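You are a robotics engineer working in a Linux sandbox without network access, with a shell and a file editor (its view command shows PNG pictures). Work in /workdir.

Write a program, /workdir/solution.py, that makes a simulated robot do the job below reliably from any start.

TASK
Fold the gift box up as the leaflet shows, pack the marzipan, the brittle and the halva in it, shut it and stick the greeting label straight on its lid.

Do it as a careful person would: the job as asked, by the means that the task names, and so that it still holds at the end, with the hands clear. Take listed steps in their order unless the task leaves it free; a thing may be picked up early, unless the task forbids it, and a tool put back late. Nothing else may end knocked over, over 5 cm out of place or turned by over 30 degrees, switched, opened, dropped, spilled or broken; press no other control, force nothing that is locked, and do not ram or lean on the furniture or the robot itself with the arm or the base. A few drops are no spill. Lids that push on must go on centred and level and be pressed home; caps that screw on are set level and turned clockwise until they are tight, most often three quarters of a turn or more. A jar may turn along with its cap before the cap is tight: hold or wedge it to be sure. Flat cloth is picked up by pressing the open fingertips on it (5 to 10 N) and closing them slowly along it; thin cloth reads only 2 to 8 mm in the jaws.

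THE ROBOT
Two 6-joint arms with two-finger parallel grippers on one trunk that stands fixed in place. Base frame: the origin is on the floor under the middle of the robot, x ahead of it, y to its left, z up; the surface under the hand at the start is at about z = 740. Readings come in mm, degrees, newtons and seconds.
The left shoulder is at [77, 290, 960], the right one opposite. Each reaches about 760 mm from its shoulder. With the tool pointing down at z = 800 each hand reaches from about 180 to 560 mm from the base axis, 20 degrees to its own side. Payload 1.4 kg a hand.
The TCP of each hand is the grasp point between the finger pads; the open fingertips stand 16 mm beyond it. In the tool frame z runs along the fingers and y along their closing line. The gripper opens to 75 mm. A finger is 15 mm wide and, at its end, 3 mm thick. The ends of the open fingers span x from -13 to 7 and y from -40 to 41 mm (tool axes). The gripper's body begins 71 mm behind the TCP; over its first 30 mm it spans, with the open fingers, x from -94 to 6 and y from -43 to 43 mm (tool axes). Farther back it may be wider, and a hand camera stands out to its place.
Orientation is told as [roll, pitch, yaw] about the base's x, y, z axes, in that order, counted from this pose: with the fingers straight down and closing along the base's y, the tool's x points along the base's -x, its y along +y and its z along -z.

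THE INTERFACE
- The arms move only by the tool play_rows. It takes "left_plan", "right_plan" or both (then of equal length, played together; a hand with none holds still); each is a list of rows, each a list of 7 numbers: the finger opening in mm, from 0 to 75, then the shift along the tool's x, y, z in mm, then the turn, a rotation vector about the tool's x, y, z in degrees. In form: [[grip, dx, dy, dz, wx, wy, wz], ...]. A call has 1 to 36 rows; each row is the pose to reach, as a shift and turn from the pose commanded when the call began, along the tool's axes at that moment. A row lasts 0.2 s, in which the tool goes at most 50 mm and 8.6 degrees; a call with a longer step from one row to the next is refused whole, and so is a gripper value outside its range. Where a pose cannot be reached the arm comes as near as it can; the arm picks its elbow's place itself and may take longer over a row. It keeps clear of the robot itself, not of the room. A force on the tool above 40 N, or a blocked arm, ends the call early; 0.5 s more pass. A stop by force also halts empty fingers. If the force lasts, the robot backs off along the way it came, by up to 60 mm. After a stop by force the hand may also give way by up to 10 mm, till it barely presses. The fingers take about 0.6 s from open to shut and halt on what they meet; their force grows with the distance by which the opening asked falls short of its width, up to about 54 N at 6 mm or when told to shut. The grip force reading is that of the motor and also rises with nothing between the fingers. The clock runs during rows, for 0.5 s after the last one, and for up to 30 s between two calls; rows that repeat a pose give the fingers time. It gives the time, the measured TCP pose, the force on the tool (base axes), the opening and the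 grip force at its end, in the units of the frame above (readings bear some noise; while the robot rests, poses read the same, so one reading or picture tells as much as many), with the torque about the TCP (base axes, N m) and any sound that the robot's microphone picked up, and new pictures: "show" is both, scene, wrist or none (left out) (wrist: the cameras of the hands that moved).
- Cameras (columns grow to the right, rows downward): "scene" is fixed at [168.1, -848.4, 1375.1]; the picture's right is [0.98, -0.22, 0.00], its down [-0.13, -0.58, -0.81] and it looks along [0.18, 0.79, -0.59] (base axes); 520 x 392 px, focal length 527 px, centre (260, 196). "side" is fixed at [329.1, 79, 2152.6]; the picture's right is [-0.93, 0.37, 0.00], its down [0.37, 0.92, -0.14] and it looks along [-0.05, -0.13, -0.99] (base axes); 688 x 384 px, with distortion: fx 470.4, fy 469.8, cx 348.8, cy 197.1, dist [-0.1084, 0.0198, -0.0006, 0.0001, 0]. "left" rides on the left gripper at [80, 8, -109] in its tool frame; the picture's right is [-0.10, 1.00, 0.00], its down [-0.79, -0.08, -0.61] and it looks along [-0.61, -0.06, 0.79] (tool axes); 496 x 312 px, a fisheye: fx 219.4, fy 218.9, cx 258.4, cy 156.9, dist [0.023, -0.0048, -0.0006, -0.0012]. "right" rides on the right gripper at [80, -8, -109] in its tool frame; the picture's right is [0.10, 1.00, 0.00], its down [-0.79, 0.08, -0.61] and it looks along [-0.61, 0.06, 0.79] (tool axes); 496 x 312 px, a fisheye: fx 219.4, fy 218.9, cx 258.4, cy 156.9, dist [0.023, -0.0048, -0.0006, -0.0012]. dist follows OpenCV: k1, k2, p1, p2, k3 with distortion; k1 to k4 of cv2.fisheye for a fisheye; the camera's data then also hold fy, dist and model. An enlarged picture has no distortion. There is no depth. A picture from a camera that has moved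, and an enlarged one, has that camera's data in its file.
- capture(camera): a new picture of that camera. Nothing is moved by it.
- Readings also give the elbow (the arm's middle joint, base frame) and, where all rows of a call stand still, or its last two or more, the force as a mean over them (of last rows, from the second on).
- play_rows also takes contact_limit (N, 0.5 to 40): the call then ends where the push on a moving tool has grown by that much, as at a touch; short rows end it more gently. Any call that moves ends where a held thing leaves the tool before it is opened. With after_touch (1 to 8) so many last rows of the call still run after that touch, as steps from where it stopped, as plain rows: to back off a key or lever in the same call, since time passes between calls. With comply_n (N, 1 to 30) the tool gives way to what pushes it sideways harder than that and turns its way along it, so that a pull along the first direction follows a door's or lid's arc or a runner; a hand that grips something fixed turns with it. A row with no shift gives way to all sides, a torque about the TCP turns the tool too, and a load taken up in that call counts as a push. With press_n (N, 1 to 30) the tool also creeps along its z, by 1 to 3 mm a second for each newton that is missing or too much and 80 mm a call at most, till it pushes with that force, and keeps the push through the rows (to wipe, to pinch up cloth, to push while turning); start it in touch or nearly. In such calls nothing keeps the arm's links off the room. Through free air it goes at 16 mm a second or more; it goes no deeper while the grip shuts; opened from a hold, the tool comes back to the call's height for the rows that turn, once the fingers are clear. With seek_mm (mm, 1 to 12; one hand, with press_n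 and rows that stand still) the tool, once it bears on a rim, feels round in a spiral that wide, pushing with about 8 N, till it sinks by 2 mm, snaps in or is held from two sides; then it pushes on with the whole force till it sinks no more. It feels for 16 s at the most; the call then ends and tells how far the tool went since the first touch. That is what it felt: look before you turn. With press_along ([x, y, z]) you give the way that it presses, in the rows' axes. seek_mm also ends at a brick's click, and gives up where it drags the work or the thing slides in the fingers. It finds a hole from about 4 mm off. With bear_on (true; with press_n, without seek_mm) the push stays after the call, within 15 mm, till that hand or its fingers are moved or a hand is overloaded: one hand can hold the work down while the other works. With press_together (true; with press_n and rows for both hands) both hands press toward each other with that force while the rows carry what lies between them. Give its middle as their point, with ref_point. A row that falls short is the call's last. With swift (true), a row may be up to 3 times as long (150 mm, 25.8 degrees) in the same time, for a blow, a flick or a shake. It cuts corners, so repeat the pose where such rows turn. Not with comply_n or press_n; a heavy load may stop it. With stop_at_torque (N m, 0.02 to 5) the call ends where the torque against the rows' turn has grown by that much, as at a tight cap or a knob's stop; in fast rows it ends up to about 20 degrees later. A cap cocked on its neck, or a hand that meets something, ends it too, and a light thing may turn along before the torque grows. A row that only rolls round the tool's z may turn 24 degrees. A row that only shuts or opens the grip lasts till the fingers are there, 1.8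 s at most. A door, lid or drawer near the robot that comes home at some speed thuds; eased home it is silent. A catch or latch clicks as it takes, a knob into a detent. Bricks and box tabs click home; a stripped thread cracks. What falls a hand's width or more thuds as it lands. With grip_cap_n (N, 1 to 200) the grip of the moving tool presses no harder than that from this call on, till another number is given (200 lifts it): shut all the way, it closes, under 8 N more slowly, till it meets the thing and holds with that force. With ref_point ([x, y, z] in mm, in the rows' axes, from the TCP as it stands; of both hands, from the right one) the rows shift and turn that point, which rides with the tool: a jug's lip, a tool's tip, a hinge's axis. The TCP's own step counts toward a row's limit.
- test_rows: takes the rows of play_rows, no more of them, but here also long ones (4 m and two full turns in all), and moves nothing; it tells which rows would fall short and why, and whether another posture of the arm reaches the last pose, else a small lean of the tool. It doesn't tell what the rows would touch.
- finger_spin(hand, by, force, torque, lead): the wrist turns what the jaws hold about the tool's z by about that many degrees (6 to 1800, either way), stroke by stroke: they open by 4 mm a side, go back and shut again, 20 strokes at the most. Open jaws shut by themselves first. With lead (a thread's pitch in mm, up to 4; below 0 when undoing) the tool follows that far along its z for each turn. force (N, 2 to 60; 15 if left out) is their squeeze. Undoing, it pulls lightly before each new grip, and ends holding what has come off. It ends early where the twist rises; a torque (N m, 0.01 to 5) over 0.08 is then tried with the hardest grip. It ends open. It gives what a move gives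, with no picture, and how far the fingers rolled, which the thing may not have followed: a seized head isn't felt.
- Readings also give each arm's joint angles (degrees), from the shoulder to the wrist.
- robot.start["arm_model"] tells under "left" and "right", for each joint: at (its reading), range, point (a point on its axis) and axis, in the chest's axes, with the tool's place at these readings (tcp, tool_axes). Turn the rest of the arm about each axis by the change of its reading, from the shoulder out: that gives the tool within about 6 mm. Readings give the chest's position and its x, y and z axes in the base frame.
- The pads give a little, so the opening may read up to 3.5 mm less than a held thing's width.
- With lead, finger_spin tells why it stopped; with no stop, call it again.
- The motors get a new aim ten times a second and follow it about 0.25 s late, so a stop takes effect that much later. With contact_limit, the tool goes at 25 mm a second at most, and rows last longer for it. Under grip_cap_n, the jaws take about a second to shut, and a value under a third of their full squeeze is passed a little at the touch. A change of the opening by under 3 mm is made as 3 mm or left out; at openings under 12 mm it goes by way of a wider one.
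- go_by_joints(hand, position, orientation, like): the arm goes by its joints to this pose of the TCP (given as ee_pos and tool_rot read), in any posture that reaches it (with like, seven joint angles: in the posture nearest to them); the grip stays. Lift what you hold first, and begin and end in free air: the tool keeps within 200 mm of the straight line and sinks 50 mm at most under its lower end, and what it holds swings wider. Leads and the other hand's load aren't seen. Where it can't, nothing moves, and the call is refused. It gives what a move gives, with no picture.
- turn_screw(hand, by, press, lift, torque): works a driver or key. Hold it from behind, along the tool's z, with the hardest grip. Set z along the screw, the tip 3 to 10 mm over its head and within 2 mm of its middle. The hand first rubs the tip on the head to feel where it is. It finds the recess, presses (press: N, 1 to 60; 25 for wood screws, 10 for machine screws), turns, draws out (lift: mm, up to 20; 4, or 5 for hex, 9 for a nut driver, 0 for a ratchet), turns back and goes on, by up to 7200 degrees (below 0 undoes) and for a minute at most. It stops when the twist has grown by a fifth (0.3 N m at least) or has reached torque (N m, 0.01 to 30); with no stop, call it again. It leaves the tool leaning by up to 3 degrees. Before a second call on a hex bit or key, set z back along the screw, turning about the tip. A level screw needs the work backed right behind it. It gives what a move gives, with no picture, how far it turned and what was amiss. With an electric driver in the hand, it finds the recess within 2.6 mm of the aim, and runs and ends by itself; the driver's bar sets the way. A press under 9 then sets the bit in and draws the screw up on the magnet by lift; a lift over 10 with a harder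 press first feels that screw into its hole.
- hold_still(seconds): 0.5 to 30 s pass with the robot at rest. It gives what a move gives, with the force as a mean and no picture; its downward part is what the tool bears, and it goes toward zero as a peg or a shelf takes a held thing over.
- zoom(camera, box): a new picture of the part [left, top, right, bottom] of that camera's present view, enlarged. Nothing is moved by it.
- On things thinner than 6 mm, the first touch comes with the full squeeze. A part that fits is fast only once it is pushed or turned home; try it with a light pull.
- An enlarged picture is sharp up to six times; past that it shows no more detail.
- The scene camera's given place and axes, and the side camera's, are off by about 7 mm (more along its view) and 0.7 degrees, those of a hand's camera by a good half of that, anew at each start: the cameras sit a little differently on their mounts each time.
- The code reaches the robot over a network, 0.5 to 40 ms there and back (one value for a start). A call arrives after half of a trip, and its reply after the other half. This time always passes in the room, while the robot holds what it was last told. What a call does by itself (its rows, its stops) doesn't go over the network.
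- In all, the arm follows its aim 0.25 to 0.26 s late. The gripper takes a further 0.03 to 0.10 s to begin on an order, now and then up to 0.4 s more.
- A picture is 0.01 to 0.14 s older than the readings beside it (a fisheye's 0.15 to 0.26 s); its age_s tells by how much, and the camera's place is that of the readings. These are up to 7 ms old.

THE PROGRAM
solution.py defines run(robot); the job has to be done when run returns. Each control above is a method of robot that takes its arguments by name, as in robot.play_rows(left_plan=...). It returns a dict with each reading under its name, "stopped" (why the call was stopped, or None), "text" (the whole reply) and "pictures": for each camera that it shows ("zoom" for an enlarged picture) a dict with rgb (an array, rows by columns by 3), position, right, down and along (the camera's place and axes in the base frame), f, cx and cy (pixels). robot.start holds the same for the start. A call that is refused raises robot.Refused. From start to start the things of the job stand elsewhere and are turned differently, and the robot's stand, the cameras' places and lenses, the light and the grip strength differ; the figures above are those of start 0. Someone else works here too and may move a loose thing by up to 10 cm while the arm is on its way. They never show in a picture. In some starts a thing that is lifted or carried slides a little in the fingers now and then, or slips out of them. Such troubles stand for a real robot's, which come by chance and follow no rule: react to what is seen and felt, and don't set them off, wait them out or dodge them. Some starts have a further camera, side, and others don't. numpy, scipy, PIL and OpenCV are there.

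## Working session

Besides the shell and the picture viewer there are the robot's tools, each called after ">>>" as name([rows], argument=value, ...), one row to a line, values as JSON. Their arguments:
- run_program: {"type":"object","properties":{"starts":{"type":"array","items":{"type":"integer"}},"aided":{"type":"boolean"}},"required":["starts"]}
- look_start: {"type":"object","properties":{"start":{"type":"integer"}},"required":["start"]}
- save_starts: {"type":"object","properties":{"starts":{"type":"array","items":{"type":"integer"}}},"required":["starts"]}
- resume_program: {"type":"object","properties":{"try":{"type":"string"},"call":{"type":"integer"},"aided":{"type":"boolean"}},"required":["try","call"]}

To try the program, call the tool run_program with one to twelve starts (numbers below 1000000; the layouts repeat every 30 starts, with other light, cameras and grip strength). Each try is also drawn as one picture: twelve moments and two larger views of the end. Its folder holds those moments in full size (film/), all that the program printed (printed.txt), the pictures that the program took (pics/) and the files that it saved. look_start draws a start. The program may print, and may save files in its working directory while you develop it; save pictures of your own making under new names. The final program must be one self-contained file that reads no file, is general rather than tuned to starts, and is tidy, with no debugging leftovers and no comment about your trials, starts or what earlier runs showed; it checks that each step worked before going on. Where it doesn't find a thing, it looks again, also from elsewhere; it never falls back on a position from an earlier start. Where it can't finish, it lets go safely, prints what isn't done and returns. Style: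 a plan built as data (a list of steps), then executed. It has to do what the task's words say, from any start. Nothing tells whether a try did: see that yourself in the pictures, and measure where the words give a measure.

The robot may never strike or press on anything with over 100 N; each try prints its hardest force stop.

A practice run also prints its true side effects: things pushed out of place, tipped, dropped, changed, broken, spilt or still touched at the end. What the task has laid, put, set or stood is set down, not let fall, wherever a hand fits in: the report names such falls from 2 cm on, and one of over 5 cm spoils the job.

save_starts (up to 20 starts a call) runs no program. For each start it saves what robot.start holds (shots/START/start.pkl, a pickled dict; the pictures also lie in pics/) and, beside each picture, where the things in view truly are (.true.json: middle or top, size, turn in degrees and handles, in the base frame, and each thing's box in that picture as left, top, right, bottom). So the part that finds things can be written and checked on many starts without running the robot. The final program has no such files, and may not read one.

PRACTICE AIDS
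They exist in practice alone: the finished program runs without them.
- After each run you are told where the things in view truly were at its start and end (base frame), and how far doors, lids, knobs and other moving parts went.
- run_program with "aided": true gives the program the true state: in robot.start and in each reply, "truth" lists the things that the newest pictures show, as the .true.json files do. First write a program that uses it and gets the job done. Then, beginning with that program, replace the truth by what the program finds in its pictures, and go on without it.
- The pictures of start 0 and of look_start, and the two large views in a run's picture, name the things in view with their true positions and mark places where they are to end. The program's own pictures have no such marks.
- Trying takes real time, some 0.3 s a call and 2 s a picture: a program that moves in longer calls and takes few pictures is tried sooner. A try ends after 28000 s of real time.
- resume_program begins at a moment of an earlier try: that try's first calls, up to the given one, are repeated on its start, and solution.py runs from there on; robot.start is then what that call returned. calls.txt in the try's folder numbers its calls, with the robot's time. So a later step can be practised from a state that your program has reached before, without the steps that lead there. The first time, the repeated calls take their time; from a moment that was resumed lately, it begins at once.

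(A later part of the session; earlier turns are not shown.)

```bash
cd /workdir && cat dev/core.py dev/nav.py
```

```text
S=dict(left=1,right=-1); LR=dict(left='L',right='R'); OTHER=dict(left='right',right='left')
OPEN=75; TABLE=740.; CARD_Z=741.5
CREASE=.0138
class Trouble(Exception):
    """A step did not go as planned."""
def sincos(a): return np.sin(np.radians(a)),np.cos(np.radians(a))
def axes(z,x):
    z=np.array(z,float)/np.linalg.norm(z); x=np.array(x,float); x=x-z*(x@z); x/=np.linalg.norm(x)
    return np.stack([x,np.cross(z,x),z],1)
def hand(h,lean,pitch=0,yaw=0):
    """Tool axes: leaning outward, pitched (below 0 the fingers point ahead), and turned so that the camera goes outward."""
    return Rx(-S[h]*lean)@Ry(pitch)@Rz(-S[h]*yaw)@R0
def up(T,z): return planar(0,0,0,z)@T
def back_off(T,d): return T@planar(0,0,0,-d)
def yaw_of(T): return np.degrees(np.arctan2(T[1,0],T[0,0]))
def finger_points(gap):
    z=np.linspace(15,-50,27); edge=np.interp(-z,[-15,-6,15,30,40,43],[-4,-14,-35,-55,-75,-94]); thick=np.interp(-z,[-15,0,12,30,50],[3,5.3,7.6,15,24])
    P=np.vstack([np.c_[edge,0*z+3,z],np.c_[0*z+6,thick,z]])+[0,gap/2,0]
    return np.vstack([P,P*[1,-1,1]])
def touch(F,panel,R,spot,side=-1,gap=0):
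    """The tool's pose with its tip at a spot of a panel and the fingers just touching the outer (-1) or inner (1) face."""
    T=at([*spot,0],F[:3,:3].T@R); P=tf(T,finger_points(gap))
    T[2,3]+=side*(HALF_T-(P[outside(panel,P)<.5,2]*side).min())
    return F@T
class Core:
    def __init__(s,robot):
        s.robot=robot; s.bot=Bot(robot); s.arm=s.bot.arm; s.B=planar(350,-30,0,CARD_Z); s.ang={n:0. for n in NAMES}
        s.frame={}; s.packed={}; s.calibrated=False; s.label=None; s.locked=set(); s.labelled=False; s.holding=set(); s.error=(8,3.5)
    def move(s,**k): return s.bot.move(**k)
    def view(s,camera):
        p=s.robot.capture(camera=camera)['pictures'][camera]; hands=[(a.pose(),a.gap,h==camera) for h,a in s.arm.items()]
        if camera not in H: return View(p,camT(p),hands,None,(8,.8))
        a=s.arm[camera]; return View(p,a.camera(p),hands,tf(a.pose(),TIP),s.error)
    def look(s,*hs,scan={},moved=None,must=True):
        """Finds the box afresh with these hands' cameras; scan: hinges that have been worked, with the range they may be in."""
        views=[s.view(h) for h in hs]; moved=moved or ((3,3,1) if s.holding else (10,10,3))
        spread={n:2. for n in NAMES if s.ang[n]>5}; spread.update({n:12. for n in scan})
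        def fit(B,reaches):
            f=Fit(views,B,s.ang).refine(spread,moved,reaches)
            for n,(low,high) in scan.items(): f.scan(n,low,high)
            return f.refine({**spread,**{n:5. for n in scan}},(3,3,1),(6,4,2.5)) if scan else f
        f=fit(s.B,(14,8,5,3,2.5))
        if f.share<.8 and must:
            f=max([f]+[fit(B,(20,12,8,5,3,2.5)) for B in search(views,s.B,s.ang,24 if s.holding else 120,10 if s.holding else 35,3)],key=Fit.score)
        s.seen(hs,f)
        if not f.sound():
            if must: raise Trouble('the box is not to be made out')
            return f
        s.frame={h:E@inv(s.B)@f.B for h,E in s.frame.items()}|{h:E@f.B for h,E in zip(hs,f.shifts)}; s.B,s.ang=f.B,f.ang
        return f
    def seen(s,hs,f): pass
    def home_pose(s,h): return s.B@at([-25,S[h]*160,185],hand(h,15,0,75))
    def home(s,*hs):
        s.move(mm=35,deg=7,hold=2,**{h:(s.home_pose(h),OPEN) for h in hs})
        for h in hs:
            if s.arm[h].lost: s.bot.resync(h)
    def park(s,h): s.move(mm=35,deg=7,**{h:s.B@at([-25,S[h]*235,190],hand(h,15,0,60))})
    def survey(s,**scan):
        free=[h for h in H if h not in s.holding]; s.home(*free)
        return s.look(*free,scan=scan)
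    def aim(s,grip=0,**poses):
        """Goes to these poses (box frame, the last near the work) and measures there how the box lies for each hand."""
        s.move(mm=35,deg=7,hold=2,**{h:[(s.frame[h]@T,grip) for T in Ts] for h,Ts in poses.items()})
        s.look(*poses,must=False)
    def hold(s,h,spot,R,force=11,gap=0):
        """Pins the card to the table with the fingertips."""
        T=at(spot,R)
        if h in s.holding: s.holding.remove(h); s.move(mm=25,**{h:[s.arm[h].goal]})
        else: s.move(mm=35,deg=7,**{h:(s.frame[h]@up(T,110),gap)})
        s.aim(gap,**{h:[up(T,30)]}); T=s.frame[h]@T
        s.move(mm=8,hold=1,**{h:[(up(T,10),gap),(T,gap),(T,gap,[0,0,-force])]}); s.holding.add(h)
    def let_go(s,h):
        if h in s.holding:
            T=s.arm[h].goal; s.holding.remove(h); gap=s.arm[h].grip or 30*(s.arm[h].gap>1)
            s.move(mm=25,kw=dict(grip_cap_n=200),**{h:[T,(T,gap),(T,gap),back_off(T,15),up(back_off(T,70),50)]})
    def stroke(s,h,panel,keys,spot,side=-1,push=1.,gap=0):
        """Waypoints (box frame) that swing a panel through keys of (angle, lean, pitch, yaw), with the force its crease takes."""
        keys=np.c_[keys,np.broadcast_to(spot,(len(keys),2))]; p=PANELS[panel]; way=[]; width=np.ptp(p['poly']@p['axis'][:2])
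        for t in np.linspace(0,len(keys)-1,int(np.abs(np.diff(keys[:,0])).sum()/9)+2):
            a,*turn,x,y=[np.interp(t,range(len(keys)),k) for k in keys.T]; F=frames({**s.ang,panel:a})[panel]
            radius=np.linalg.norm(np.cross([x,y,0]-p['piv'],p['axis'])); bend=max(0,min(a-s.ang[panel],max(.45*a,15))) if side<0 else -15
            way.append((touch(F,panel,hand(h,*turn),(x,y),side,gap),gap,F[:3,2]*push*CREASE*width*bend/radius))
        return way
    def follow(s,ways,**k):
        return s.move(**{'mm':10,**k},**{h:[(s.frame[h]@w[0],w[1],s.frame[h][:3,:3]@(w[2] if len(w)>2 else np.zeros(3))) for w in way] for h,way in ways.items()})
    def expect(s,ok,otherwise):
        if not ok: raise Trouble(otherwise)
    def gripping(s,what,*hs): s.expect(min(s.arm[h].gap for h in hs)>.8,what+' is not in the jaws')
    def wait(s,seconds): s.bot.take(s.robot.hold_still(seconds=seconds))
    # ---- finding the blank and calibrating the arms on it
    def find_blank(s):
        views=[s.view(c) for c in s.robot.start['pictures']]
        fits=[Fit(views,B,s.ang).refine({},(15,15,5),(24,16,10,6,4,2.5)) for B in search(views,planar(350,-30,0,CARD_Z),s.ang,220,45,2)]
        f=max(fits,key=Fit.score)
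        if not f.sound(): raise Trouble('the blank is not to be made out')
        s.B=f.B; s.frame={h:s.B for h in H}; s.least_x=s.B[0,3]-65-.9*abs(yaw_of(s.B))
    def calibrate(s):
        """Looks at the flat blank from several postures and fits each arm's joint offsets and camera mount."""
        x,y=np.clip(s.B[0,3]+50,340,420),s.B[1,3]*.7; shots={h:[] for h in H}
        s.move(mm=35,deg=7,**{h:T_(a.pose()[:3,:3],np.r_[a.pose()[:2,3],max(a.pose()[2,3],950)]) for h,a in s.arm.items()})
        for dx,dy,z,*turn in ((-20,150,930,10,0,0),(20,120,870,0,-25,-20),(-30,170,860,48,5,0),(30,180,875,30,-25,25),(-40,150,885,20,-5,85),(10,165,845,20,0,10)):
            s.move(mm=35,deg=7,hold=3,**{h:(T_(hand(h,*turn),[x+dx,y+S[h]*dy,z]),OPEN) for h in H})
            for h,a in s.arm.items():
                v=s.view(h); f=Fit([v],s.B,s.ang).refine({},(.01,.01,.01),(26,18,12,8,5,3,2.5))
                if f.sound(): shots[h].append((a.q.copy(),a.bend(a.q,a.lag())-a.off,inv(a.K.fk(a.q))@camT(v.p),inv(f.shifts[0]@s.B)@v.C,np.abs(a.qc-a.q),v.p))
        if min(map(len,shots.values()))<4: raise Trouble('too few views of the blank')
        mounts={h:fit_mount([t[5] for t in shots[h]],shots[h][0][2],OPEN) for h in H}
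        def misses(x):
            out=[]
            for h,own in zip(H,x[3:].reshape(2,12)):
                out.append(np.linalg.cholesky(mounts[h][1]).T@(own[6:]-mounts[h][0]))
                for q,bend,X,C,_,_ in shots[h]:
                    model=s.arm[h].K.fk(q+bend+own[:6]); true=s.B@planar(*x[:3])@C@inv(X@delta(own[6:]))
                    out.append(np.r_[tf(true,TIP)-tf(model,TIP),logR(true[:3,:3]@model[:3,:3].T)*4])
            return np.ravel(out)*2
        own=np.r_[1/np.array([1,1.2,1.2,2,1.5,2]),np.zeros(6)]
        x,r,_=robust_fit(misses,np.r_[np.zeros(9),mounts['left'][0],np.zeros(6),mounts['right'][0]],2,3,np.r_[1/6,1/6,1,own,own])
        if np.percentile(np.abs(r),90)>14: raise Trouble('the views of the blank disagree')
        for h,own in zip(H,x[3:].reshape(2,12)):
            a=s.arm[h]; a.off,a.mount=own[:6],own[6:]; a.goal=a.pose(); a.dead=(DEAD+np.median([t[4] for t in shots[h]],0))/2
        s.B=s.B@planar(*x[:3]); s.frame={h:s.B for h in H}; s.error=(4,1.2); s.calibrated=True
def hand_cloud(gap):
    pairs=[(part[:,None]+part[None]).reshape(-1,3)/2 for part in hand_parts(gap)]
    wrist=[(-44+60*c,60*si,z) for si,c in zip(*sincos(np.arange(0,360,45))) for z in (-165,-220)]
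    return np.unique(np.vstack(pairs+[wrist,np.linspace((0,0,-125),(70,0,-122),4)]).round(),axis=0)
def slab(T,length,width): return tf(T,[(x,y,0) for x in np.linspace(-length/2,length/2,int(length/18)+2) for y in np.linspace(-width/2,width/2,int(width/18)+2)])
class Travel(Core):
    def obstacles(s):
        """Points on top of everything that stands on the table."""
        F=stack(s.B,s.ang); P=[carry(F,RIM[::5],RIM_PANEL[::5]),carry(F,INNER,INNER_PANEL)]
        P+=[slab(up(T,SIZE[n][2]),*SIZE[n][:2]) for n,T in s.sweets.items()]
        return np.vstack(P+[slab(s.label@planar(40,0,0),120,118),slab(s.label,85,60)])
    def room(s,poses,gap,load=()):
        """The least clearance of the hand, and of what it carries, in these poses."""
        tops=s.obstacles(); cloud=np.vstack([hand_cloud(gap),*load]); least=[]
        for T in poses:
            P=tf(T,cloud); P=P[P[:,2]<tops[:,2].max()+40]; near=tops[np.linalg.norm(tops[:,:2]-T[:2,3],axis=1)<300]
            d=P[:,None]-near; d[...,2]=np.maximum(d[...,2],0)
            least.append(min(np.sqrt((d*d).sum(2).min(initial=1600)),(P[:,2]-TABLE+15).min(initial=40)))
        return np.array(least)
    def posture(s,h,T):
        a=s.arm[h]; bearing=np.degrees(np.arctan2(S[h]*T[1,3]-300,T[0,3]-60))
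        return min((a.K.ik(T,[15-bearing,45,75,50,90,roll],50,3.5) for roll in (-50,50)),key=lambda t:t[1])
    def in_reach(s,h,T):
        return h+' hand would fall short' not in s.robot.test_rows(**{h+'_plan':[as_row(s.arm[h].cmd,T,0)]})
    def travel(s,h,goal,grip=None,load=(),mm=35):
        """Goes to a pose by the lowest way that is clear of the things on the table, turning the joints evenly."""
        a=s.arm[h]; grip=a.grip if grip is None else grip; ways=[]
        def raised(T,z): return up(T,max(0,z-tf(T,TIP)[2]))
        for z in (0,830,880,930,1010):
            for beside in ([],[s.B@at([-50,S[h]*240,95],hand(h,0,-20))]):
                stops=[a.goal]+[raised(T,z) for T in [a.goal]+beside+[goal]]+[goal]; qs=[s.posture(h,T)[0] for T in stops]
                way=[a.K.fk(q) for p,n in zip(qs,qs[1:]) for q in np.linspace(p,n,int(np.abs(n-p).max()/5)+2)[1:] if np.abs(n-p).max()>.1]
                room=s.room([a.goal]+way+[goal],max(grip,a.gap),load); ends=np.minimum(np.linalg.norm([T[:3,3]-a.goal[:3,3] for T in [a.goal]+way+[goal]],axis=1)/4+room[0],
                     np.linalg.norm([T[:3,3]-goal[:3,3] for T in [a.goal]+way+[goal]],axis=1)/4+room[-1])
                ways.append(((room-np.minimum(22,.7*ends)).min(),way))
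                if ways[-1][0]>=0: break
            if ways[-1][0]>=0: break
        margin,way=max(ways,key=lambda w:w[0])
        if margin<0: print('   tight way',h,round(margin))
        s.move(mm=mm,deg=8,hold=2,**{h:[(T,grip) for T in way[:-1]+[goal]]})
LOOKOUTS=dict(left=[(400,310,910),(400,430,900),(400,200,900),(530,330,890),(290,330,900)],right=[(430,-400,960),(430,-300,960),(430,-480,960),(500,-400,930),(350,-400,960)])
class Finding(Travel):
    def find_things(s):
        """Looks over the table from one place after another till it has seen the sweets and the label."""
        found={n:(None,0) for n in SIZE}
        for k in range(5):
            hs=[h for h in H if min(score for n,(_,score) in found.items() if (n=='label')==(h=='right'))<.65]
            if not hs: break
            s.move(mm=35,deg=7,hold=2,**{h:[(up(s.arm[h].goal,max(0,930-s.arm[h].goal[2,3])),OPEN),(at(LOOKOUTS[h][k],hand(h,0,-15,70)),OPEN)] for h in hs})
            for h in hs:
                v=s.view(h)
                for n in ['label'] if h=='right' else SWEETS:
                    found[n]=max(found[n],find_label(v) if n=='label' else find_block(v,n,BOARD_Z,(150,800),(60,560)),key=lambda f:f[1])
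            print('   found',*[f'{n}={score:.2f}' for n,(_,score) in found.items()])
        for n,(_,score) in found.items(): s.expect(score>.4,'the %s is not to be found'%n)
        s.label=found['label'][0]; s.sweets={n:found[n][0] for n in SWEETS}
        places=np.array([T[:2,3] for T in s.sweets.values()]); row=np.linalg.svd(places-places.mean(0))[2][0]
        s.board=planar(*places.mean(0),np.degrees(np.arctan2(row[1],row[0])),BOARD_Z); s.check_things()
```

```bash
cd /workdir && cat dev/place.py dev/fold.py dev/side.py
```

```text
def rectangle(T,length,width): return tf(T,[(x,y,0) for x in np.linspace(-length/2,length/2,13) for y in np.linspace(-width/2,width/2,13) if length/2 in(x,-x) or width/2 in(y,-y)])
# The room that the work takes beside the box, clear of each neighbour: from x, to x, out to y (box frame).
FLAT=[(-124,124,153),(-63,63,232),(124,240,142),(240,302,84)]
ROOM=dict(
    flat=dict(feeder=FLAT+[(-20,170,235)],board=FLAT),
    lid=dict(feeder=[(-130,130,150)],board=[(-63,63,100)],sweets=[(-63,63,150)]),
    walls=dict(feeder=[(-63,63,232),(-130,170,235)],board=[(-63,63,232)]),
    right=dict(feeder=[(-16,88,278)],board=[(-63,63,232)]),
    left=dict(feeder=[(-150,150,170)],board=[(-63,63,232),(-16,10,246)],sweets=[(-40,45,262)]))
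class Placing(Finding):
    def clearance(s,places,room):
        near=dict(feeder=np.vstack([rectangle(s.label,85,60),rectangle(s.label@planar(40,0,0),120,118)]),board=rectangle(s.board,250,130),
                  sweets=np.vstack([rectangle(T,*SIZE[n][:2]) for n,T in s.sweets.items()]))
        least=np.full(len(places),99.); si,co=sincos(places[:,2:])
        for name,spans in room.items():
            dx,dy=near[name][:,0]-places[:,:1],near[name][:,1]-places[:,1:2]; x,y=co*dx+si*dy,np.abs(co*dy-si*dx)
            for x0,x1,out in spans:
                a,b=np.maximum(x0-x,x-x1),y-out; least=np.minimum(least,np.where((a>0)&(b>0),np.hypot(a,b),np.maximum(a,b)).min(1))
        return least
    def best_place(s,work,low,high):
        """Where to put the box, with x between low and high, so that the work has room; None if it has that already."""
        now=np.array([*s.B[:2,3],yaw_of(s.B)]); low=max(low,s.least_x); high=max(low,high)
        places=np.array([now]+[(x,y,a) for x in np.arange(low,high+1,10) for y in range(-140,101,10) for a in range(-20,21,5)])
        x,y,a=places.T; aside=np.abs(a-5)*2.5+np.abs(y+20)*.6 if work=='lid' else np.abs(a)*.6+np.abs(y)*.1
        cost=3*np.maximum(0,28-s.clearance(places,ROOM[work]))+aside+(x-low)*.2+np.abs(x-np.clip(x,low-8,high+8))*5
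        cost[0]-=14; best=np.argmin(cost)
        return planar(*places[best],CARD_Z) if best else None
    def slide_box(s,work,low,high):
        """Takes the box by its front wall and slides it to where the next work has room."""
        place=s.best_place(work,low,high)
        if place is None: return
        print('   to',ints([*place[:2,3],yaw_of(place)]))
        h='right' if place[1,3]+s.B[1,3]<0 else 'left'
        for g in H: s.let_go(g)
        s.survey(); s.park(OTHER[h]); wall=88
        def grip(depth): return frames({'front':wall})['front']@at([-XL+depth,S[h]*42,0],Ry(-90)@hand(h,15,0,90))
        s.aim(30,**{h:[grip(-70),grip(-20)]}); s.follow({h:[(grip(24),30),(grip(24),0)]},hold=2,kw=dict(grip_cap_n=25)); s.gripping('the front wall',h)
        s.frame={g:E@inv(s.B)@place for g,E in s.frame.items()}; s.B=place
        s.follow({h:[(grip(24),0)]},mm=12,deg=3,hold=2); s.follow({h:[(grip(24),30)]*3+[(grip(-60),30)]},mm=20,kw=dict(grip_cap_n=200)); s.survey()
def prising(length,start,squeeze,top):
    """The way of a pad that lifts a flap by its edge: distance from the hinge, height, squeeze, and press on the table."""
    edge=length*sincos(start)[1]-2; way=[(edge,0,0,4),(edge,0,squeeze,4),(edge,0,squeeze,4),(edge,0,squeeze,0)]
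    for a in np.linspace(start,top,9)[1:]:
        below=max(length*sincos(start)[0],np.interp(a,(22,55),(0,15)))
        way.append((length*sincos(a)[1]-2,length*sincos(a)[0]-below,squeeze*np.interp(a,(0,45,65),(1,.7,.1)),0))
    return way
EAR_REACH=472
class Fold(Placing):
    def pads(s,x,way,lean=14,**k):
        """Moves both outer finger pads alike; way: (y, z, squeeze, press). Returns where the pads are in the box frame."""
        pad={h:[1,S[h]*OPEN/2,15] for h in H}
        s.follow({h:[(at([x,S[h]*y,z+s.floor[h]],hand(h,lean),pad[h]),OPEN,[0,-S[h]*f,-fz]) for y,z,f,fz in way] for h in H},**k)
        return {h:tf(inv(s.frame[h])@s.arm[h].pose(),pad[h]) for h in H}
    def prise(s,x,root,length,top=40):
        """Lifts two opposite flaps off the table by squeezing their edges between the hands' pads."""
        edge=root+length; s.floor={h:0 for h in H}
        s.aim(OPEN,**{h:[at([x,S[h]*(edge+12),z],hand(h,14),[1,S[h]*OPEN/2,15]) for z in (90,28)] for h in H})
        p=s.pads(x,[(edge+12,12,0,0),(edge+12,-1.5,0,0),(edge+12,-1.5,0,4)],hold=1); s.floor={h:p[h][2]+1.5 for h in H}
        s.pads(x,[(edge-2,-1.5,0,4),(edge-2,-1.5,9,4)],mm=5,hold=1)
        arc=[(root+length*sincos(a)[1]-2,length*sincos(a)[0]-3,9*(1-a/70),0) for a in (6,12,20,30,top)]
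        s.pads(x,[(edge-2,-1.5,9,0)]+arc,mm=5,hold=10)
        s.pads(x,[(arc[-1][0]+4,arc[-1][1]-6,0,0),(edge+12,20,0,0)],mm=12,hold=2)
    def ear_grip(s,h,wall,ear=58,slant=38,out=32,along=38,side=0):
        """The tool's pose (box frame) with a back ear between the pads, the fingers slanted in the ear's plane."""
        u,w=np.array([0,S[h],0.]),np.array([1,0,0.]); si,co=sincos(slant); name='earB'+LR[h]
        return frames({'back':wall,name:ear})[name]@at([XW+along,S[h]*(YEAR+out),side],axes(-(co*u+si*w),si*u-co*w),[1,0,15])
    def flat_place(s):
        """The nearest place for the flat blank where both hands reach its back ears and have room there; None if it lies there."""
        now=np.array([*s.B[:2,3],yaw_of(s.B)]); shifts=np.array([(x,y,a) for x in range(-120,41,10) for y in range(-120,121,10) for a in range(-30,31,5)])
        places=now+shifts; far=places[:,0]+300*sincos(places[:,2])[1]+65*np.abs(sincos(places[:,2])[0]); still=np.flatnonzero(~shifts.any(1))[0]
        cost=np.linalg.norm(shifts*[1,1,3],axis=1)*.3+4*np.maximum(0,np.where(shifts.any(1),16,3)-s.clearance(places,ROOM['flat']))
        cost+=5*np.maximum(0,far-max(far[still],545))+5*np.maximum(0,s.least_x-20-places[:,0])
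        for h in H:
            ear=places[:,:2]+np.c_[np.cross([0,0,1],np.c_[sincos(places[:,2])[::-1]+(0*far,)])[:,:2]]*S[h]*140+np.c_[sincos(places[:,2])[::-1]]*90
            cost+=5*np.maximum(0,np.linalg.norm(ear-[60,S[h]*300],axis=1)-EAR_REACH-14*~shifts.any(1))
        best=np.argmin(cost)
        return None if best==still else planar(*places[best],CARD_Z)
    def drag_blank(s):
        """Draws the flat blank, under the fingertips of both hands, to where its back wall can be raised."""
        for _ in range(3):
            s.survey(); place=s.flat_place()
            if place is None: return
            print('   drag to',ints([*place[:2,3],yaw_of(place)]))
            far=np.interp(max(s.B[0,3],place[0,3]),(300,400),(0,1))
            pad={h:at([10-45*far,S[h]*100,HALF_T],hand(h,15,-15*far,80-50*far)) for h in H}; way=inv(s.B)@place; s.aim(**{h:[up(pad[h],70),up(pad[h],25)] for h in H})
            def pull(h):
                d=(s.frame[h]@way@pad[h]-s.frame[h]@pad[h])[:3,3]; return d/max(10,np.linalg.norm(d))*4-[0,0,5]
            s.move(mm=8,hold=2,**{h:[(s.frame[h]@pad[h],0),(s.frame[h]@pad[h],0,[0,0,-5])] for h in H})
            s.move(mm=200,deg=90,hold=2,**{h:[(s.frame[h]@interp(np.eye(4),way,t)@pad[h],0,pull(h)) for t in np.linspace(0,1,24)] for h in H})
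            s.frame={h:s.frame[h]@way for h in H}; s.B=place; s.follow({h:[(pad[h],0),(up(pad[h],50),0)] for h in H})
    def prise_back_ears(s):
        s.prise(88,YEAR,56.8); s.ang.update(earBL=16,earBR=16); s.look(*H,scan=dict(earBL=(0,40),earBR=(0,40)))
    def raise_back(s):
        """Takes the back wall by both ears, stands it up and carries the blank to the working place by it."""
        s.place=s.best_place('walls',390,415); s.place=s.B if s.place is None else s.place; print('   to',ints([*s.place[:2,3],yaw_of(s.place)]))
        arc=[(YEAR+56.8*sincos(a)[1],56.8*sincos(a)[0]-15,0,0) for a in (22,30,40,50,58)]
        s.pads(88,[(YEAR+63,4,0,0)]+arc,mm=8,hold=1)
        def first(h,wall,out=32): return s.ear_grip(h,wall,58,0,out,28)
        s.follow({h:[(first(h,0,38),14),(first(h,0),14),(first(h,0),0)] for h in H},hold=2); s.gripping('an ear',*H)
        start={h:up(s.frame[h],-2) for h in H}; way=inv(s.B)@s.place
        def carried(h,t): return start[h]@interp(np.eye(4),way,t)
        s.move(mm=10,hold=2,**{h:[(carried(h,.5*(a/48)**2)@first(h,a),0) for a in (8,16,24,32,40,48)] for h in H})
        for h in H:
            a,b=carried(h,.5)@first(h,48),carried(h,.5)@s.ear_grip(h,48)
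            s.move(mm=10,hold=2,**{h:[(a,16),(b,16),(b,16),(b,0)]}); s.gripping('an ear',h)
        s.move(mm=10,hold=2,**{h:[(carried(h,.5+.5*t)@s.ear_grip(h,48+38*t),0) for t in (.2,.4,.6,.8,1)] for h in H})
        s.B=s.place; s.frame={h:carried(h,1) for h in H}; s.ang.update(back=86,earBL=58,earBR=58)
    def crease_back(s):
        """The left hand clamps its ear flat, the right pushes the other flat; then the left folds the wall far over, so that it stays upright."""
        def flat(wall,out=33,along=40,side=0): return s.ear_grip('left',wall,0,62,out,along,side)@planar(0,0,180)
        def aside(h,y=180,z=110): return at([0,S[h]*y,z],hand(h,28,-10,-10))
        def release(h):
            s.holding={OTHER[h]}; s.ang['earB'+LR[h]]=34
            s.follow({h:[(s.ear_grip(h,86),26),(s.ear_grip(h,86),26),(s.ear_grip(h,86,out=70,along=70),26),(aside(h),OPEN)]},mm=20,deg=7,hold=3)
            s.look(h,scan={'back':(60,100),'earB'+LR[h]:(15,60)},moved=(15,15,5))
        release('left'); wall=s.ang['back']; s.ang['earBL']=2
        s.follow({'left':[(flat(wall,75,85,18),OPEN),(flat(wall,62,55,18),OPEN),(flat(wall,33,34,16),OPEN)]},mm=14,deg=7,hold=1)
        s.follow({'left':[(flat(wall,33,34,16*t),max(10,OPEN*t)) for t in (.7,.4,.1,0)]+[(flat(wall),10),(flat(wall),0)]},mm=8,hold=3); s.gripping('the ear','left')
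        release('right'); way=s.stroke('right','earBR',[(s.ang['earBR']+22,8,-36,90),(-4,8,-36,90)],(XW+28,-YEAR-40),1)
        s.follow({'right':[(up(way[0][0],70),0)]},mm=25,deg=7); s.follow({'right':[way[0][:2]]+way}); s.wait(5)
        s.follow({'right':[way[0][:2],(up(way[0][0],70),0),(at([-20,-250,160],hand('right',15,0,60)),0)]},mm=25,deg=7)
        s.follow({'left':[(flat(a),0) for a in (95,105,115,125,135,143)]},hold=1); s.wait(8)
        s.follow({'left':[(flat(a),0) for a in (130,115,100,87)]+[(flat(87),60),(flat(87,side=12),60),(flat(87,70,80,12),60),(aside('left',z=140),OPEN)]},mm=15,deg=7)
        s.holding=set(); s.ang.update(back=80,earBL=8,earBR=10); s.survey(back=(0,100),earBL=(0,60),earBR=(0,60),lid=(0,40))
    def lift_front(s):
        """Prises the front wall off the table with a finger pad, while the left hand pins the base right behind it."""
        h='right'; gap=46; s.hold('left',(22,16,HALF_T),hand('left',41,0,90),15)
        def pad(r,z,f=0,fz=0,y=-58): return at([-XW-r,y,z],hand(h,4,-18,90),[1,gap/2,15]),gap,[f,.35*f,-fz]
        s.aim(gap,right=[pad(74,90,y=-110)[0],pad(74,28)[0]])
        for _ in range(4):
            if s.ang['front']>27: return
            s.follow({h:[pad(74,12),pad(74,-1.5),pad(74,-1.5,0,4)]},hold=1); floor=max(-3,tf(inv(s.frame[h])@s.arm[h].pose(),[1,gap/2,15])[2])
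            s.follow({h:[pad(r,floor+z,f,fz) for r,z,f,fz in prising(62.4,s.ang['front'],7,68)]},mm=6,hold=12)
            s.follow({h:[pad(50,32),pad(76,30)]},hold=3); s.look(h,scan=dict(front=(0,60)))
        s.expect(s.ang['front']>27,'the front wall did not lift')
    def crease_front(s):
        h='right'; way=s.stroke(h,'front',[(max(37,s.ang['front']+5),14,-28,90),(90,32,-22,75),(115,38,-18,45),(146,40,-15,20)],(-XW-46,-28))
        s.follow({h:[(up(back_off(way[0][0],8),-6)@planar(0,22,0),0)]+way+[(*way[-1][:2],way[-1][2]*1.6)]})
        s.wait(8)
        s.follow({h:[w[:2] for w in way[::-2][:4]]+[(at((-100,-40,60),hand(h,28,-18,80)),0),(at((-90,-90,120),hand(h,20,-5,80)),0)]},mm=18)
        s.let_go('left'); s.ang.update(front=80); s.survey(front=(0,100),earFR=(0,40))
        if s.ang['front']<70: raise Trouble('the front wall does not stand')
    def crease_ear(s,h,wall):
        """Swings an ear far in, stroking it downward so that its wall stays upright. A finger of the other hand keeps the wall from tipping inward."""
        ear='ear'+wall+LR[h]; sign=1 if wall=='B' else -1; keys=EAR_KEYS[wall]; spots=[(sign*(XW+z),S[h]*(YEAR+42)) for z in (26,28,22,10)]
        if h in s.holding: s.let_go(h); s.home(h)
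        s.hold(OTHER[h],(sign*5,-S[h]*45,HALF_T),hand(OTHER[h],25,0,90),14,OPEN)
        way=s.stroke(h,ear,[(s.ang[ear]-15,*keys[0][1:])]+keys[1:],spots); first=way[0][0]
        if wall=='B':
            s.aim(**{h:[at((10,S[h]*190,z),hand(h,45,-15)) for z in (120,75)]}); way=[(at((82,S[h]*172,54),hand(h,45,-4)),0)]+way
        else: s.aim(**{h:[back_off(first,90),back_off(first,45)]})
        s.follow({h:way}); s.wait(6)
        leave=s.stroke(h,ear,[keys[3],keys[2],(62,*keys[2][1:])],[spots[3],spots[3],spots[2]])
        s.follow({h:[w[:2] for w in leave]+[(back_off(leave[-1][0],80),0)]},mm=18)
        s.ang[ear]=80; s.survey(**{ear:(0,100)})
EAR_KEYS=dict(F=[(0,14,-18,90),(45,22,-18,70),(95,40,-10,35),(147,48,-6,20)],B=[(0,45,0,0),(45,48,-6,0),(95,48,-24,0),(149,42,-44,0)])
ROOT=(YTOP+YIN)/2
def side_angles(h,outer,fold):
    top=np.interp(fold,(0,65,90),(0,25,90)); return {'outer'+LR[h]:outer,'top'+LR[h]:top,'inner'+LR[h]:2*fold-top}
def on_flap(h,outer,fold,r=42,off=0):
    """Distance from the middle and height of a spot on the outside of a side flap's inner wall, r from its crease."""
    p=tf(frames(side_angles(h,outer,fold))['inner'+LR[h]],[0,S[h]*(YIN+r),-HALF_T-off])
    return abs(p[1]),p[2]
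class Sides(Fold):
    def lift_side(s,h):
        """Prises up a side flap's edge, then takes hold of it and raises the flap, while the other hand pins the base."""
        gap=40; n=LR[h]
        if h in s.holding: s.let_go(h); s.home(h)
        if OTHER[h] not in s.holding: s.hold(OTHER[h],(-7,-S[h]*42,HALF_T),Rz(-S[h]*12)@hand(OTHER[h],26,0,90),16,56)
        def pad(u,z,f=0,fz=0,lean=14,pitch=0,gap=gap): return at([-8,S[h]*u,z],hand(h,lean,pitch),[1,S[h]*gap/2,15]),gap,[0,-S[h]*f,-fz]
        s.aim(gap,**{h:[pad(240,110)[0],pad(240,30)[0]]})
        s.follow({h:[pad(240,12),pad(240,-1.5),pad(240,-1.5,0,4)]},hold=1); floor=max(-3,tf(inv(s.frame[h])@s.arm[h].pose(),[1,S[h]*gap/2,15])[2])
        if floor>8: raise Trouble('the finger does not get down beside the flap')
        way=[pad(ROOT+r,floor+z,f,fz) for r,z,f,fz in prising(63.7,0,7,68)]
        s.follow({h:way+[pad(ROOT+18,42,1,0,10,-12),pad(ROOT+6,42,1,0,6,-24),pad(ROOT-8,40,1,0,0,-25,30)]},mm=6); s.wait(2)
        def grip(outer,gap=0): return pad(YW+68*sincos(outer)[1]+2+gap/4,68*sincos(outer)[0]+34,0,0,0,-25,gap)
        s.follow({h:[grip(0,14),grip(0)]},hold=2,kw=dict(grip_cap_n=20)); s.gripping('the side flap',h)
        s.follow({h:[grip(a) for a in (15,30,45,60,75,90)]}); s.wait(3)
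        s.follow({h:[grip(70),grip(52),grip(52,36),grip(52,36),(up(grip(52,36)[0],55),36),pad(205,135,0,0,10,-25,20)]},mm=18,kw=dict(grip_cap_n=200))
        s.ang.update(side_angles(h,42,15))
    def hold_side_wall(s,h):
        """Takes the box by a finished side wall and holds it down on the table."""
        T=at([-12,S[h]*95,30],hand(h,0,-27)); s.aim(40,**{h:[up(T,110),up(T,60)]})
        s.follow({h:[(T,40),(T,0)]},hold=2,kw=dict(grip_cap_n=30)); s.gripping('the side wall',h)
        s.follow({h:[(T,0,[0,0,-13])]},hold=1); s.holding.add(h)
    def hold_back_wall(s,h):
        """Takes this side's back ear and sets it down on the base, so that the back wall stands upright."""
        def grip(wall): return frames({'back':wall})['back']@inv(frames({'back':90})['back'])@at([20,S[h]*97,20],hand(h,0,-36))
        s.let_go(h); first=grip(s.ang['back']); s.aim(40,**{h:[back_off(first,110),back_off(first,65)]})
        s.follow({h:[(first,40),(first,0)]},hold=2,kw=dict(grip_cap_n=25)); s.gripping('the ear',h)
        s.follow({h:[(grip(80),0),(grip(90),0),(grip(90),0,[0,0,-7])]},hold=1); s.holding.add(h); s.ang['back']=90
    def jaws(s,h,upper,lower,force=(0,0),x=-4):
        """A waypoint with the two fingertips at these places (distance from the middle, height), pushing inward and down."""
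        out,rise=lower[0]-upper[0],upper[1]-lower[1]; gap=np.hypot(out,rise)
        return at([x,S[h]*upper[0],upper[1]],hand(h,np.degrees(np.arctan2(rise,out)),-27),[1,-S[h]*gap/2,15]),gap,[0,-S[h]*force[0],-force[1]]
    def roll_side(s,h):
        """Stands a side's outer wall up with the lower finger, and folds the inner wall over the ears with the upper."""
        def cradle(outer,fold,height,off=0):
            upper=on_flap(h,outer,fold,42,off); return s.jaws(h,upper,(max(YW+4,upper[0]+40),height))
        way=[s.jaws(h,*k) for k in (((208,130),(222,127)),((208,70),(222,67)),((180,72),(200,62)),((150,78),(184,52)))]
        way+=[cradle(*k) for k in ((56,28,50),(72,28,46),(86,28,43))]
        way+=[s.jaws(h,*k) for k in (((68,80),(101,38),(0,1)),((64,64),(100,30),(0,2)),((59,46),(101,22),(0,2)),((58,30),(101,17),(0,2)),((66,17),(101,14),(0,2)),((76,13),(101,13),(0,3)))]
        T=at([-4,S[h]*95,13],hand(h,0,-27)); s.bot.heard.clear()
        s.follow({h:way},mm=7); s.follow({h:[(T,16,[0,0,-3]),(T,0,[0,0,-3])]},hold=6); s.wait(2); print(s.arm[h].gap)
        if not 6<s.arm[h].gap<13: raise Trouble('the side wall is not folded over the ears')
        s.ang.update({'outer'+LR[h]:90,'top'+LR[h]:67,'inner'+LR[h]:113,'earF'+LR[h]:90,'earB'+LR[h]:90})
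    def lock_side(s,h):
        """Turns the hand so that one finger keeps the inner wall over its slots while the other presses on its top, till the tabs click."""
        def straddle(turn,gap,z,out=0,down=0):
            lean,pitch,x=(np.interp(turn,(0,15,55,83),k) for k in ((0,0,-2,-3),(-32,-40,-40,-30),(-14,-16,-18,-12)))
            return at([x,S[h]*90.8,z],hand(h,lean,pitch,turn),[6,-S[h]*gap/2,15]),gap,[0,S[h]*out,-down]
        o=OTHER[h]; low=s.arm[h].goal; high=s.frame[h]@at([-9,S[h]*95.3,42],hand(h,0,-32))
        s.move(mm=8,hold=3,**{h:[(low,14),(low,14),(high,14),(high,0)]}); s.move(**{h:(high,0,[0,0,-4])}); s.holding.add(h); s.let_go(o)
        s.hold(o,(-30,S[o]*96,65.5) if o in s.locked else (-10,S[o]*135,HALF_T),hand(o,30,-20),16)
        s.frame[h]=s.frame[h]@planar(0,tf(inv(s.frame[h])@s.arm[h].pose(),TIP)[1]-S[h]*95.3,0); s.holding={o}
        s.follow({h:[straddle(0,11,42),straddle(0,11,42),straddle(0,30,42,2),straddle(15,50,42,3)]+[straddle(a,66,42,3) for a in (35,55,70,83)]+[straddle(83,66,34,3)]},hold=1)
        for out,down in ((3,9),(3,14),(5,14),(3,18),(5,21)):
            if 'click' in s.bot.heard: break
            s.follow({h:[straddle(83,66,33,out,down)]},hold=3); print('   press',out,down,ints(s.frame[h][:3,:3].T@s.bot.err(h)))
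        s.wait(.5); s.expect('click' in s.bot.heard,'the tabs did not click'); T=planar(0,-S[h]*8,0)@straddle(83,66,40)[0]
        s.locked.add(h); s.ang.update({'top'+LR[h]:85,'inner'+LR[h]:95,'front':88,'back':88})
        s.follow({h:[straddle(83,66,35),(T,66),(up(back_off(T,50),50),66)]},mm=15); s.let_go(o); s.survey()
```

```bash
cd /workdir && cat dev/steps.py dev/drv.py dev/lg.sh dev/sh2.py
```

```text
from collections import Counter, namedtuple
# A stage: what it does, how to tell that it is done, the hinges that it works (with their ranges), and its steps.
Stage=namedtuple('Stage','name done hinges steps')
def folded(hinge,least): return lambda job:job.ang[hinge]>least
def build_plan():
    plan=[Stage('find the blank',lambda job:job.calibrated,{},[('find_blank',),('calibrate',)]),
          Stage('find the sweets and the label',lambda job:job.label is not None,{},[('find_things',)]),
          Stage('fold the back wall up',folded('back',66),dict(back=(0,100),earBL=(0,60),earBR=(0,60)),[('drag_blank',),('prise_back_ears',),('raise_back',),('crease_back',)]),
          Stage('fold the front wall up',folded('front',66),dict(front=(0,100)),[('lift_front',),('crease_front',)])]
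    for h in ('right','left'):
        for wall,word in (('F','front'),('B','back')):
            ear='ear'+wall+LR[h]; plan.append(Stage(f'fold the {h} {word} ear in',folded(ear,62),{ear:(0,100)},[('crease_ear',h,wall)]))
    for h,steps in (('right',[('lift_side','right'),('hold_back_wall','left')]),('left',[('hold_side_wall','right'),('lift_side','left')])):
        hinges={'outer'+LR[h]:(0,95),'inner'+LR[h]:(0,120),'top'+LR[h]:(0,90)}
        plan.append(Stage(f'roll the {h} side over the ears',lambda job,h=h:h in job.locked,hinges,[('slide_box',h,370,420),*steps,('roll_side',h),('lock_side',h)]))
    for name in SWEETS:
        plan.append(Stage(f'pack the {name}',lambda job,name=name:name in job.packed,{},[('slide_box','lid',372,385),('park','right'),('pack',name)]))
    for h in ('right','left'):
        wing='wing'+LR[h]; plan.append(Stage(f'fold the {h} wing of the lid in',folded(wing,62),{wing:(0,110)},[('hold_tuck',OTHER[h]),('crease_wing',h)]))
    return plan+[Stage('fold the tuck flap',folded('tuck',45),dict(tuck=(0,100)),[('pin_box','left'),('fold_tuck','right')]),
                 Stage('shut the lid',folded('lid',84),dict(lid=(-10,92)),[('shut_lid','right')]),
                 Stage('stick the label on the lid',lambda job:job.labelled,{},[('take_label',),('stick_label',),('smooth_label',)])]
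TRIES=3
class Job(Label):
    def withdraw(s):
        """Lets go of the card and draws both hands back the way that their fingers came."""
        s.holding=set()
        for h,a in s.arm.items():
            if tf(a.goal,TIP)[2]<900:
                gap=max(a.grip,30*(a.gap>1)); s.move(mm=20,kw=dict(grip_cap_n=200),**{h:[(a.goal,gap)]*3+[back_off(a.goal,15),up(back_off(a.goal,60),50)]})
    def perform(s,name,*args): getattr(s,name)(*args)
    def attempt(s,stage,steps):
        try:
            for step in steps: s.perform(*step)
        except (Trouble,s.robot.Refused) as trouble:
            print(f'{stage.name}: {trouble}'); s.perform('recover',stage.hinges)
    def recover(s,hinges):
        s.withdraw()
        if s.calibrated: s.survey(**hinges)
    def work(s,plan):
        tries=Counter()
        while (stage:=next((stage for stage in plan if not stage.done(s)),None)):
            tries[stage.name]+=1; s.expect(tries[stage.name]<=TRIES,'it has been tried %d times'%TRIES)
            s.attempt(stage,stage.steps)
_print=print; _log=[]
def print(*a,**k):
    if LOUD: _print(*a,**k)
    with open('log.txt','a') as f: _print(*a,**k,file=f)
LOUD=0
def ints(v): return ','.join(f'{x:.0f}' for x in v)
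SHORT={'front wall':'front','back wall':'back','lid':'lid','tuck flap':'tuck'}
for s_,n_ in (('left','L'),('right','R')):
    SHORT.update({s_+' outer wall':'outer'+n_,s_+' wall top':'top'+n_,s_+' inner wall':'inner'+n_,s_+' front ear':'earF'+n_,s_+' back ear':'earB'+n_,s_+' lid wing':'wing'+n_})
class Rec:
    def __init__(s,robot,n):
        s._r=robot; s.start=robot.start; s.Refused=robot.Refused; s.n=n; s.things={}; s.fresh={}; s.eat(robot.start)
    def eat(s,r):
        for t in r.get('truth',[]):
            s.things[t['name']]=t
            if 'now' in t and t['name'][9:] in SHORT: s.fresh[SHORT[t['name'][9:]]]=t['now']
    def __getattr__(s,n):
        def f(**k):
            if n=='play_rows': s.fresh={}
            r=getattr(s._r,n)(**k); s.n+=1; s.eat(r)
            if 'heard' in r: print('   HEARD',s.n,repr(r['heard']))
            return r
        return f
class Dev(Job):
    def check_things(s):
        T=s.robot.things
        for n,P in {**s.sweets,'greeting label':s.label}.items():
            if n in T: print('   ',n[:4],ints([*(P[:2,3]-T[n]['centre'][:2]),(yaw_of(P)-T[n]['yaw']+45)%90-45]),end='')
        print()
    def rel(s,name,turn=0):
        t=s.robot.things.get(name)
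        if not t: return ''
        D=inv(s.true_B())@planar(*t['centre'][:2],t['yaw']+turn,t['centre'][2]); return ints([*D[:3,3],yaw_of(D),t['tilt']])
    def label_truth(s): return s.rel('greeting label',90)
    def lies(s,name): s.view('left'); print('   lies',s.rel(name),round(s.packed[name]))
    def view(s,camera):
        v=super().view(camera); s.views.append((s.step,camera,v.p,v.C,{h:(a.pose(),a.gap) for h,a in s.arm.items()},dict(s.robot.things))); return v
    def true_B(s):
        t=s.robot.things.get('gift box')
        if not t: return s.B
        return planar(*t['centre'][:2],t['yaw']+90,CARD_Z)
    def seen(s,hs,f):
        r=s.robot; D=inv(s.true_B())@f.B if r.things else np.eye(4); bad=[f'{n}={f.ang[n]:.0f}({a:.0f})' for n,a in r.fresh.items() if abs(a-f.ang[n])>5]
        if bad or not f.sound() or f.share<.7 or np.linalg.norm(D[:2,3])>20 or VERBOSE:
            print(f'  look#{len(s.log)}',''.join(h[0] for h in hs),f.count,f'{f.share:.2f} d{ints([*D[:2,3],yaw_of(D)])}',*bad,*[ints(e[:3]) for e in f.errors if VERBOSE])
        s.log.append(dict(step=s.step,views=[(v.p,v.C,v.pivot,v.error) for v in f.views],hs=hs,hands={h:(a.pose(),a.gap) for h,a in s.arm.items()},B0=s.B,ang0=dict(s.ang),B=f.B,ang=dict(f.ang),shifts=f.shifts,true=dict(r.fresh),trueB=s.true_B() if r.things else None))
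    def peek(s,name='',cam='scene',size=210,at=(10,0,60)):
        p=s.cams.get(cam) or s.robot.capture(camera=cam)['pictures'][cam]; s.cams[cam]=p
        m=tf(s.B,at); u=project(p,m); w=size*p['f']/np.linalg.norm(m-p['position']); hh,ww=p['rgb'].shape[:2]
        r=s.robot.zoom(camera=cam,box=[int(v) for v in (max(0,u[0]-w),max(0,u[1]-w*.7),min(ww,u[0]+w),min(hh,u[1]+w*.7))])
        s.peeks.append((f'{s.step} {name}',r['pictures']['zoom']['rgb']))
    def state(s,names=None): return ' '.join(f'{n}={a:.0f}' for n,a in s.ang.items() if abs(a)>9 and n not in s.robot.fresh and names is None).upper()+' '+ ' '.join(f'{n}={a:.0f}' for n,a in sorted(s.robot.fresh.items()) if (abs(a)>4 if names is None else n in names))
    def follow(s,ways,**k):
        n=max(map(len,ways.values()))
        if not TRACE or n<=TRACE[0] or not s.step.startswith(TSTEP): return super().follow(ways,**k)
        for i in range(0,n,TRACE[0]):
            r=super().follow({h:w[i:i+TRACE[0]] or w[-1:] for h,w in ways.items()},**k); [s.robot.capture(camera=c) for c in list(s.cams)+list(ways)]
            print('   ',i,ints([*s.true_B()[:2,3],yaw_of(s.true_B()),s.robot.things['gift box']['tilt']]),s.state(TRACE[1:]).split('  ')[-1],*[f'{ints(tf(inv(s.frame[h])@s.arm[h].pose(),TIP))} e{ints(s.frame[h][:3,:3].T@s.bot.err(h))}' for h in ways])
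            if TPEEK: s.peek(str(i),**TPEEK)
        return r
    def wait(s,seconds):
        super().wait(seconds)
        if PEEK and seconds>=PEEK: s.peek('wait',**WPEEK); [s.robot.capture(camera=c) for c in WCAM]; [s.robot.capture(camera=c) for c in s.cams]; print('   held',ints([*s.true_B()[:2,3],yaw_of(s.true_B())]) if s.robot.things else '',s.state(WATCH),*[f'e{ints(s.bot.err(h))}' for h in H])
    def attempt(s,stage,steps):
        s.stage=stage.name; s.index=len(stage.steps)-len(steps); super().attempt(stage,steps)
    def perform(s,name,*args):
        s.count+=1; s.index+=1; s.step=f'{s.count}{name}'
        if name=='recover':
            s.troubles.append(f'{s.last}@{s.robot.n}'); s.index=99; s.peek('trouble'); [s.view(h) for h in H]
            if len(s.troubles)>MAXT: raise Finished
        s.last=s.step; super().perform(name,*args); t=s.robot.things.get('gift box')
        print(s.count,name,*[a for a in args if isinstance(a,str)],'@',s.robot.n,ints([*t['centre'][:2],t['yaw']+90,t['tilt']]) if t else '',s.state())
        d={k:v for k,v in s.__dict__.items() if k not in ('robot','bot','arm','log','peeks','views')}
        pickle.dump({**d,'n':s.robot.n,'things':s.robot.things,'carrying':s.bot.carrying,'heard':s.bot.heard,'arm':{h:a.__dict__|{'K':a.K.__dict__} for h,a in s.arm.items()}},open(f'state{s.count}.pkl','wb'))
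        if ' '.join([name,*map(str,args)]).startswith(LAST): raise Finished
class Finished(Exception): pass
def drive(robot,resume=None):
    """resume: (run, number of the last step done)"""
    if resume:
        d=pickle.load(open(f'/workdir/runs/{resume[0]}/state{resume[1]}.pkl','rb')); s=Dev.__new__(Dev); s.robot=Rec(robot,d.pop('n')); s.robot.things=d.pop('things')
        s.bot=Bot.__new__(Bot); s.bot.robot=s.robot; s.bot.r=robot.start; s.bot.heard=d.pop('heard'); s.bot.carrying=d.pop('carrying'); s.arm=s.bot.arm={}
        for h,v in d.pop('arm').items():
            a=s.arm[h]=Arm.__new__(Arm); a.__dict__.update(v); a.K=Kin.__new__(Kin); a.K.__dict__.update(v['K'])
        s.__dict__.update(d); s.ang.update(FIX); s.__dict__.update(SET)
    else: s=Dev(Rec(robot,0)); s.cams={c:p for c,p in robot.start['pictures'].items() if c not in H}; s.count=-1
    open('log.txt','w').close(); s.log=[]; s.peeks=[]; s.views=[]; s.troubles=[]; trail=[]; play=s.bot.play; plan=build_plan()
    def logged(ways,*a,**k):
        trail.extend((s.step,h,s.B,w[0],w[1],dict(s.ang),s.frame[h],s.robot.n,[(ways[g][min(i,len(ways[g])-1)][:2] if g in ways else (a.goal,a.grip)) for g,a in s.arm.items() if g!=h][0]) for h,v in ways.items() for i,w in enumerate(v)); return play(ways,*a,**k)
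    s.bot.play=logged
    try:
        if resume:
            stage=next(t for t in plan if t.name==s.stage); s.attempt(stage,stage.steps[s.index:])
        s.work(plan); _print('DONE',s.robot.n,'label',s.label_truth(),*[s.rel(n) for n in SWEETS],s.troubles)
    except Finished: _print('END',s.step,s.robot.n,s.troubles)
    except (Trouble,robot.Refused) as e: print('GIVEUP',s.step,e); _print('GIVEUP',s.step,s.robot.n,e,s.troubles); s.peek('trouble'); [s.view(h) for h in H]
    finally: pickle.dump((s.log,s.peeks),open('log.pkl','wb')); pickle.dump(s.views,open('views.pkl','wb')); pickle.dump(trail,open('trail.pkl','wb'))
WATCH=None; WPEEK={}; WCAM=(); VERBOSE=0; PEEK=3; FIX={}; SET={}; TRACE=None; TPEEK=None; TSTEP=""; MAXT=3
#!/bin/sh
# lg.sh RUN START [from step]
awk -v f="${3:-0}" 'BEGIN{p=(f==0)} /^[0-9]+ [a-z_]+ /{if($1>=f-1)p=1} p' /workdir/runs/$1_start$2/log.txt | grep -v '^unreach' | cut -c1-${C:-190}
exec(open('/workdir/dev/lib.py').read())
import os
def getrun(a): return sorted(glob.glob('/workdir/runs/*'),key=os.path.getmtime)[-1] if a=='-' else glob.glob(f'/workdir/runs/{a}*')[0]
def views_of(e): return [View(p,C,[(*e['hands'][h],h==c) for h in H],pv[:3,3],er[[0,3]]) for c,(p,C,pv,er) in zip(e['hs'],e['views'])]
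if __name__=='__main__':
    log,peeks=pickle.load(open(getrun(sys.argv[1])+'/log.pkl','rb')); ims=[]; W=int(os.environ.get('W',400))
    for a in sys.argv[2:]:
        if a[0]=='p':
            for i in (eval(f'[{a[1:]}]') if a[1:] else range(len(peeks))): ims.append((f'p{i} {peeks[i][0]}',(255*(peeks[i][1]/255.)**.7).astype(np.uint8)))
        else:
            for i in eval(f'[{a}]'):
                e=log[i]
                for v,E in zip(views_of(e),e['shifts']): ims.append((f"{i} {e['step']}",draw_edges(v,E@e['B'],e['ang'],max(1,W/496))))
    out=[]
    for n,a in ims:
        a=cv2.resize(a,(W,int(a.shape[0]*W/a.shape[1])),interpolation=cv2.INTER_AREA); cv2.putText(a,n,(3,14),0,.5,(255,255,0),1,cv2.LINE_AA); out.append(a)
    save('a.png',tile(out,min(len(out),int(os.environ.get('N',4)))))
```

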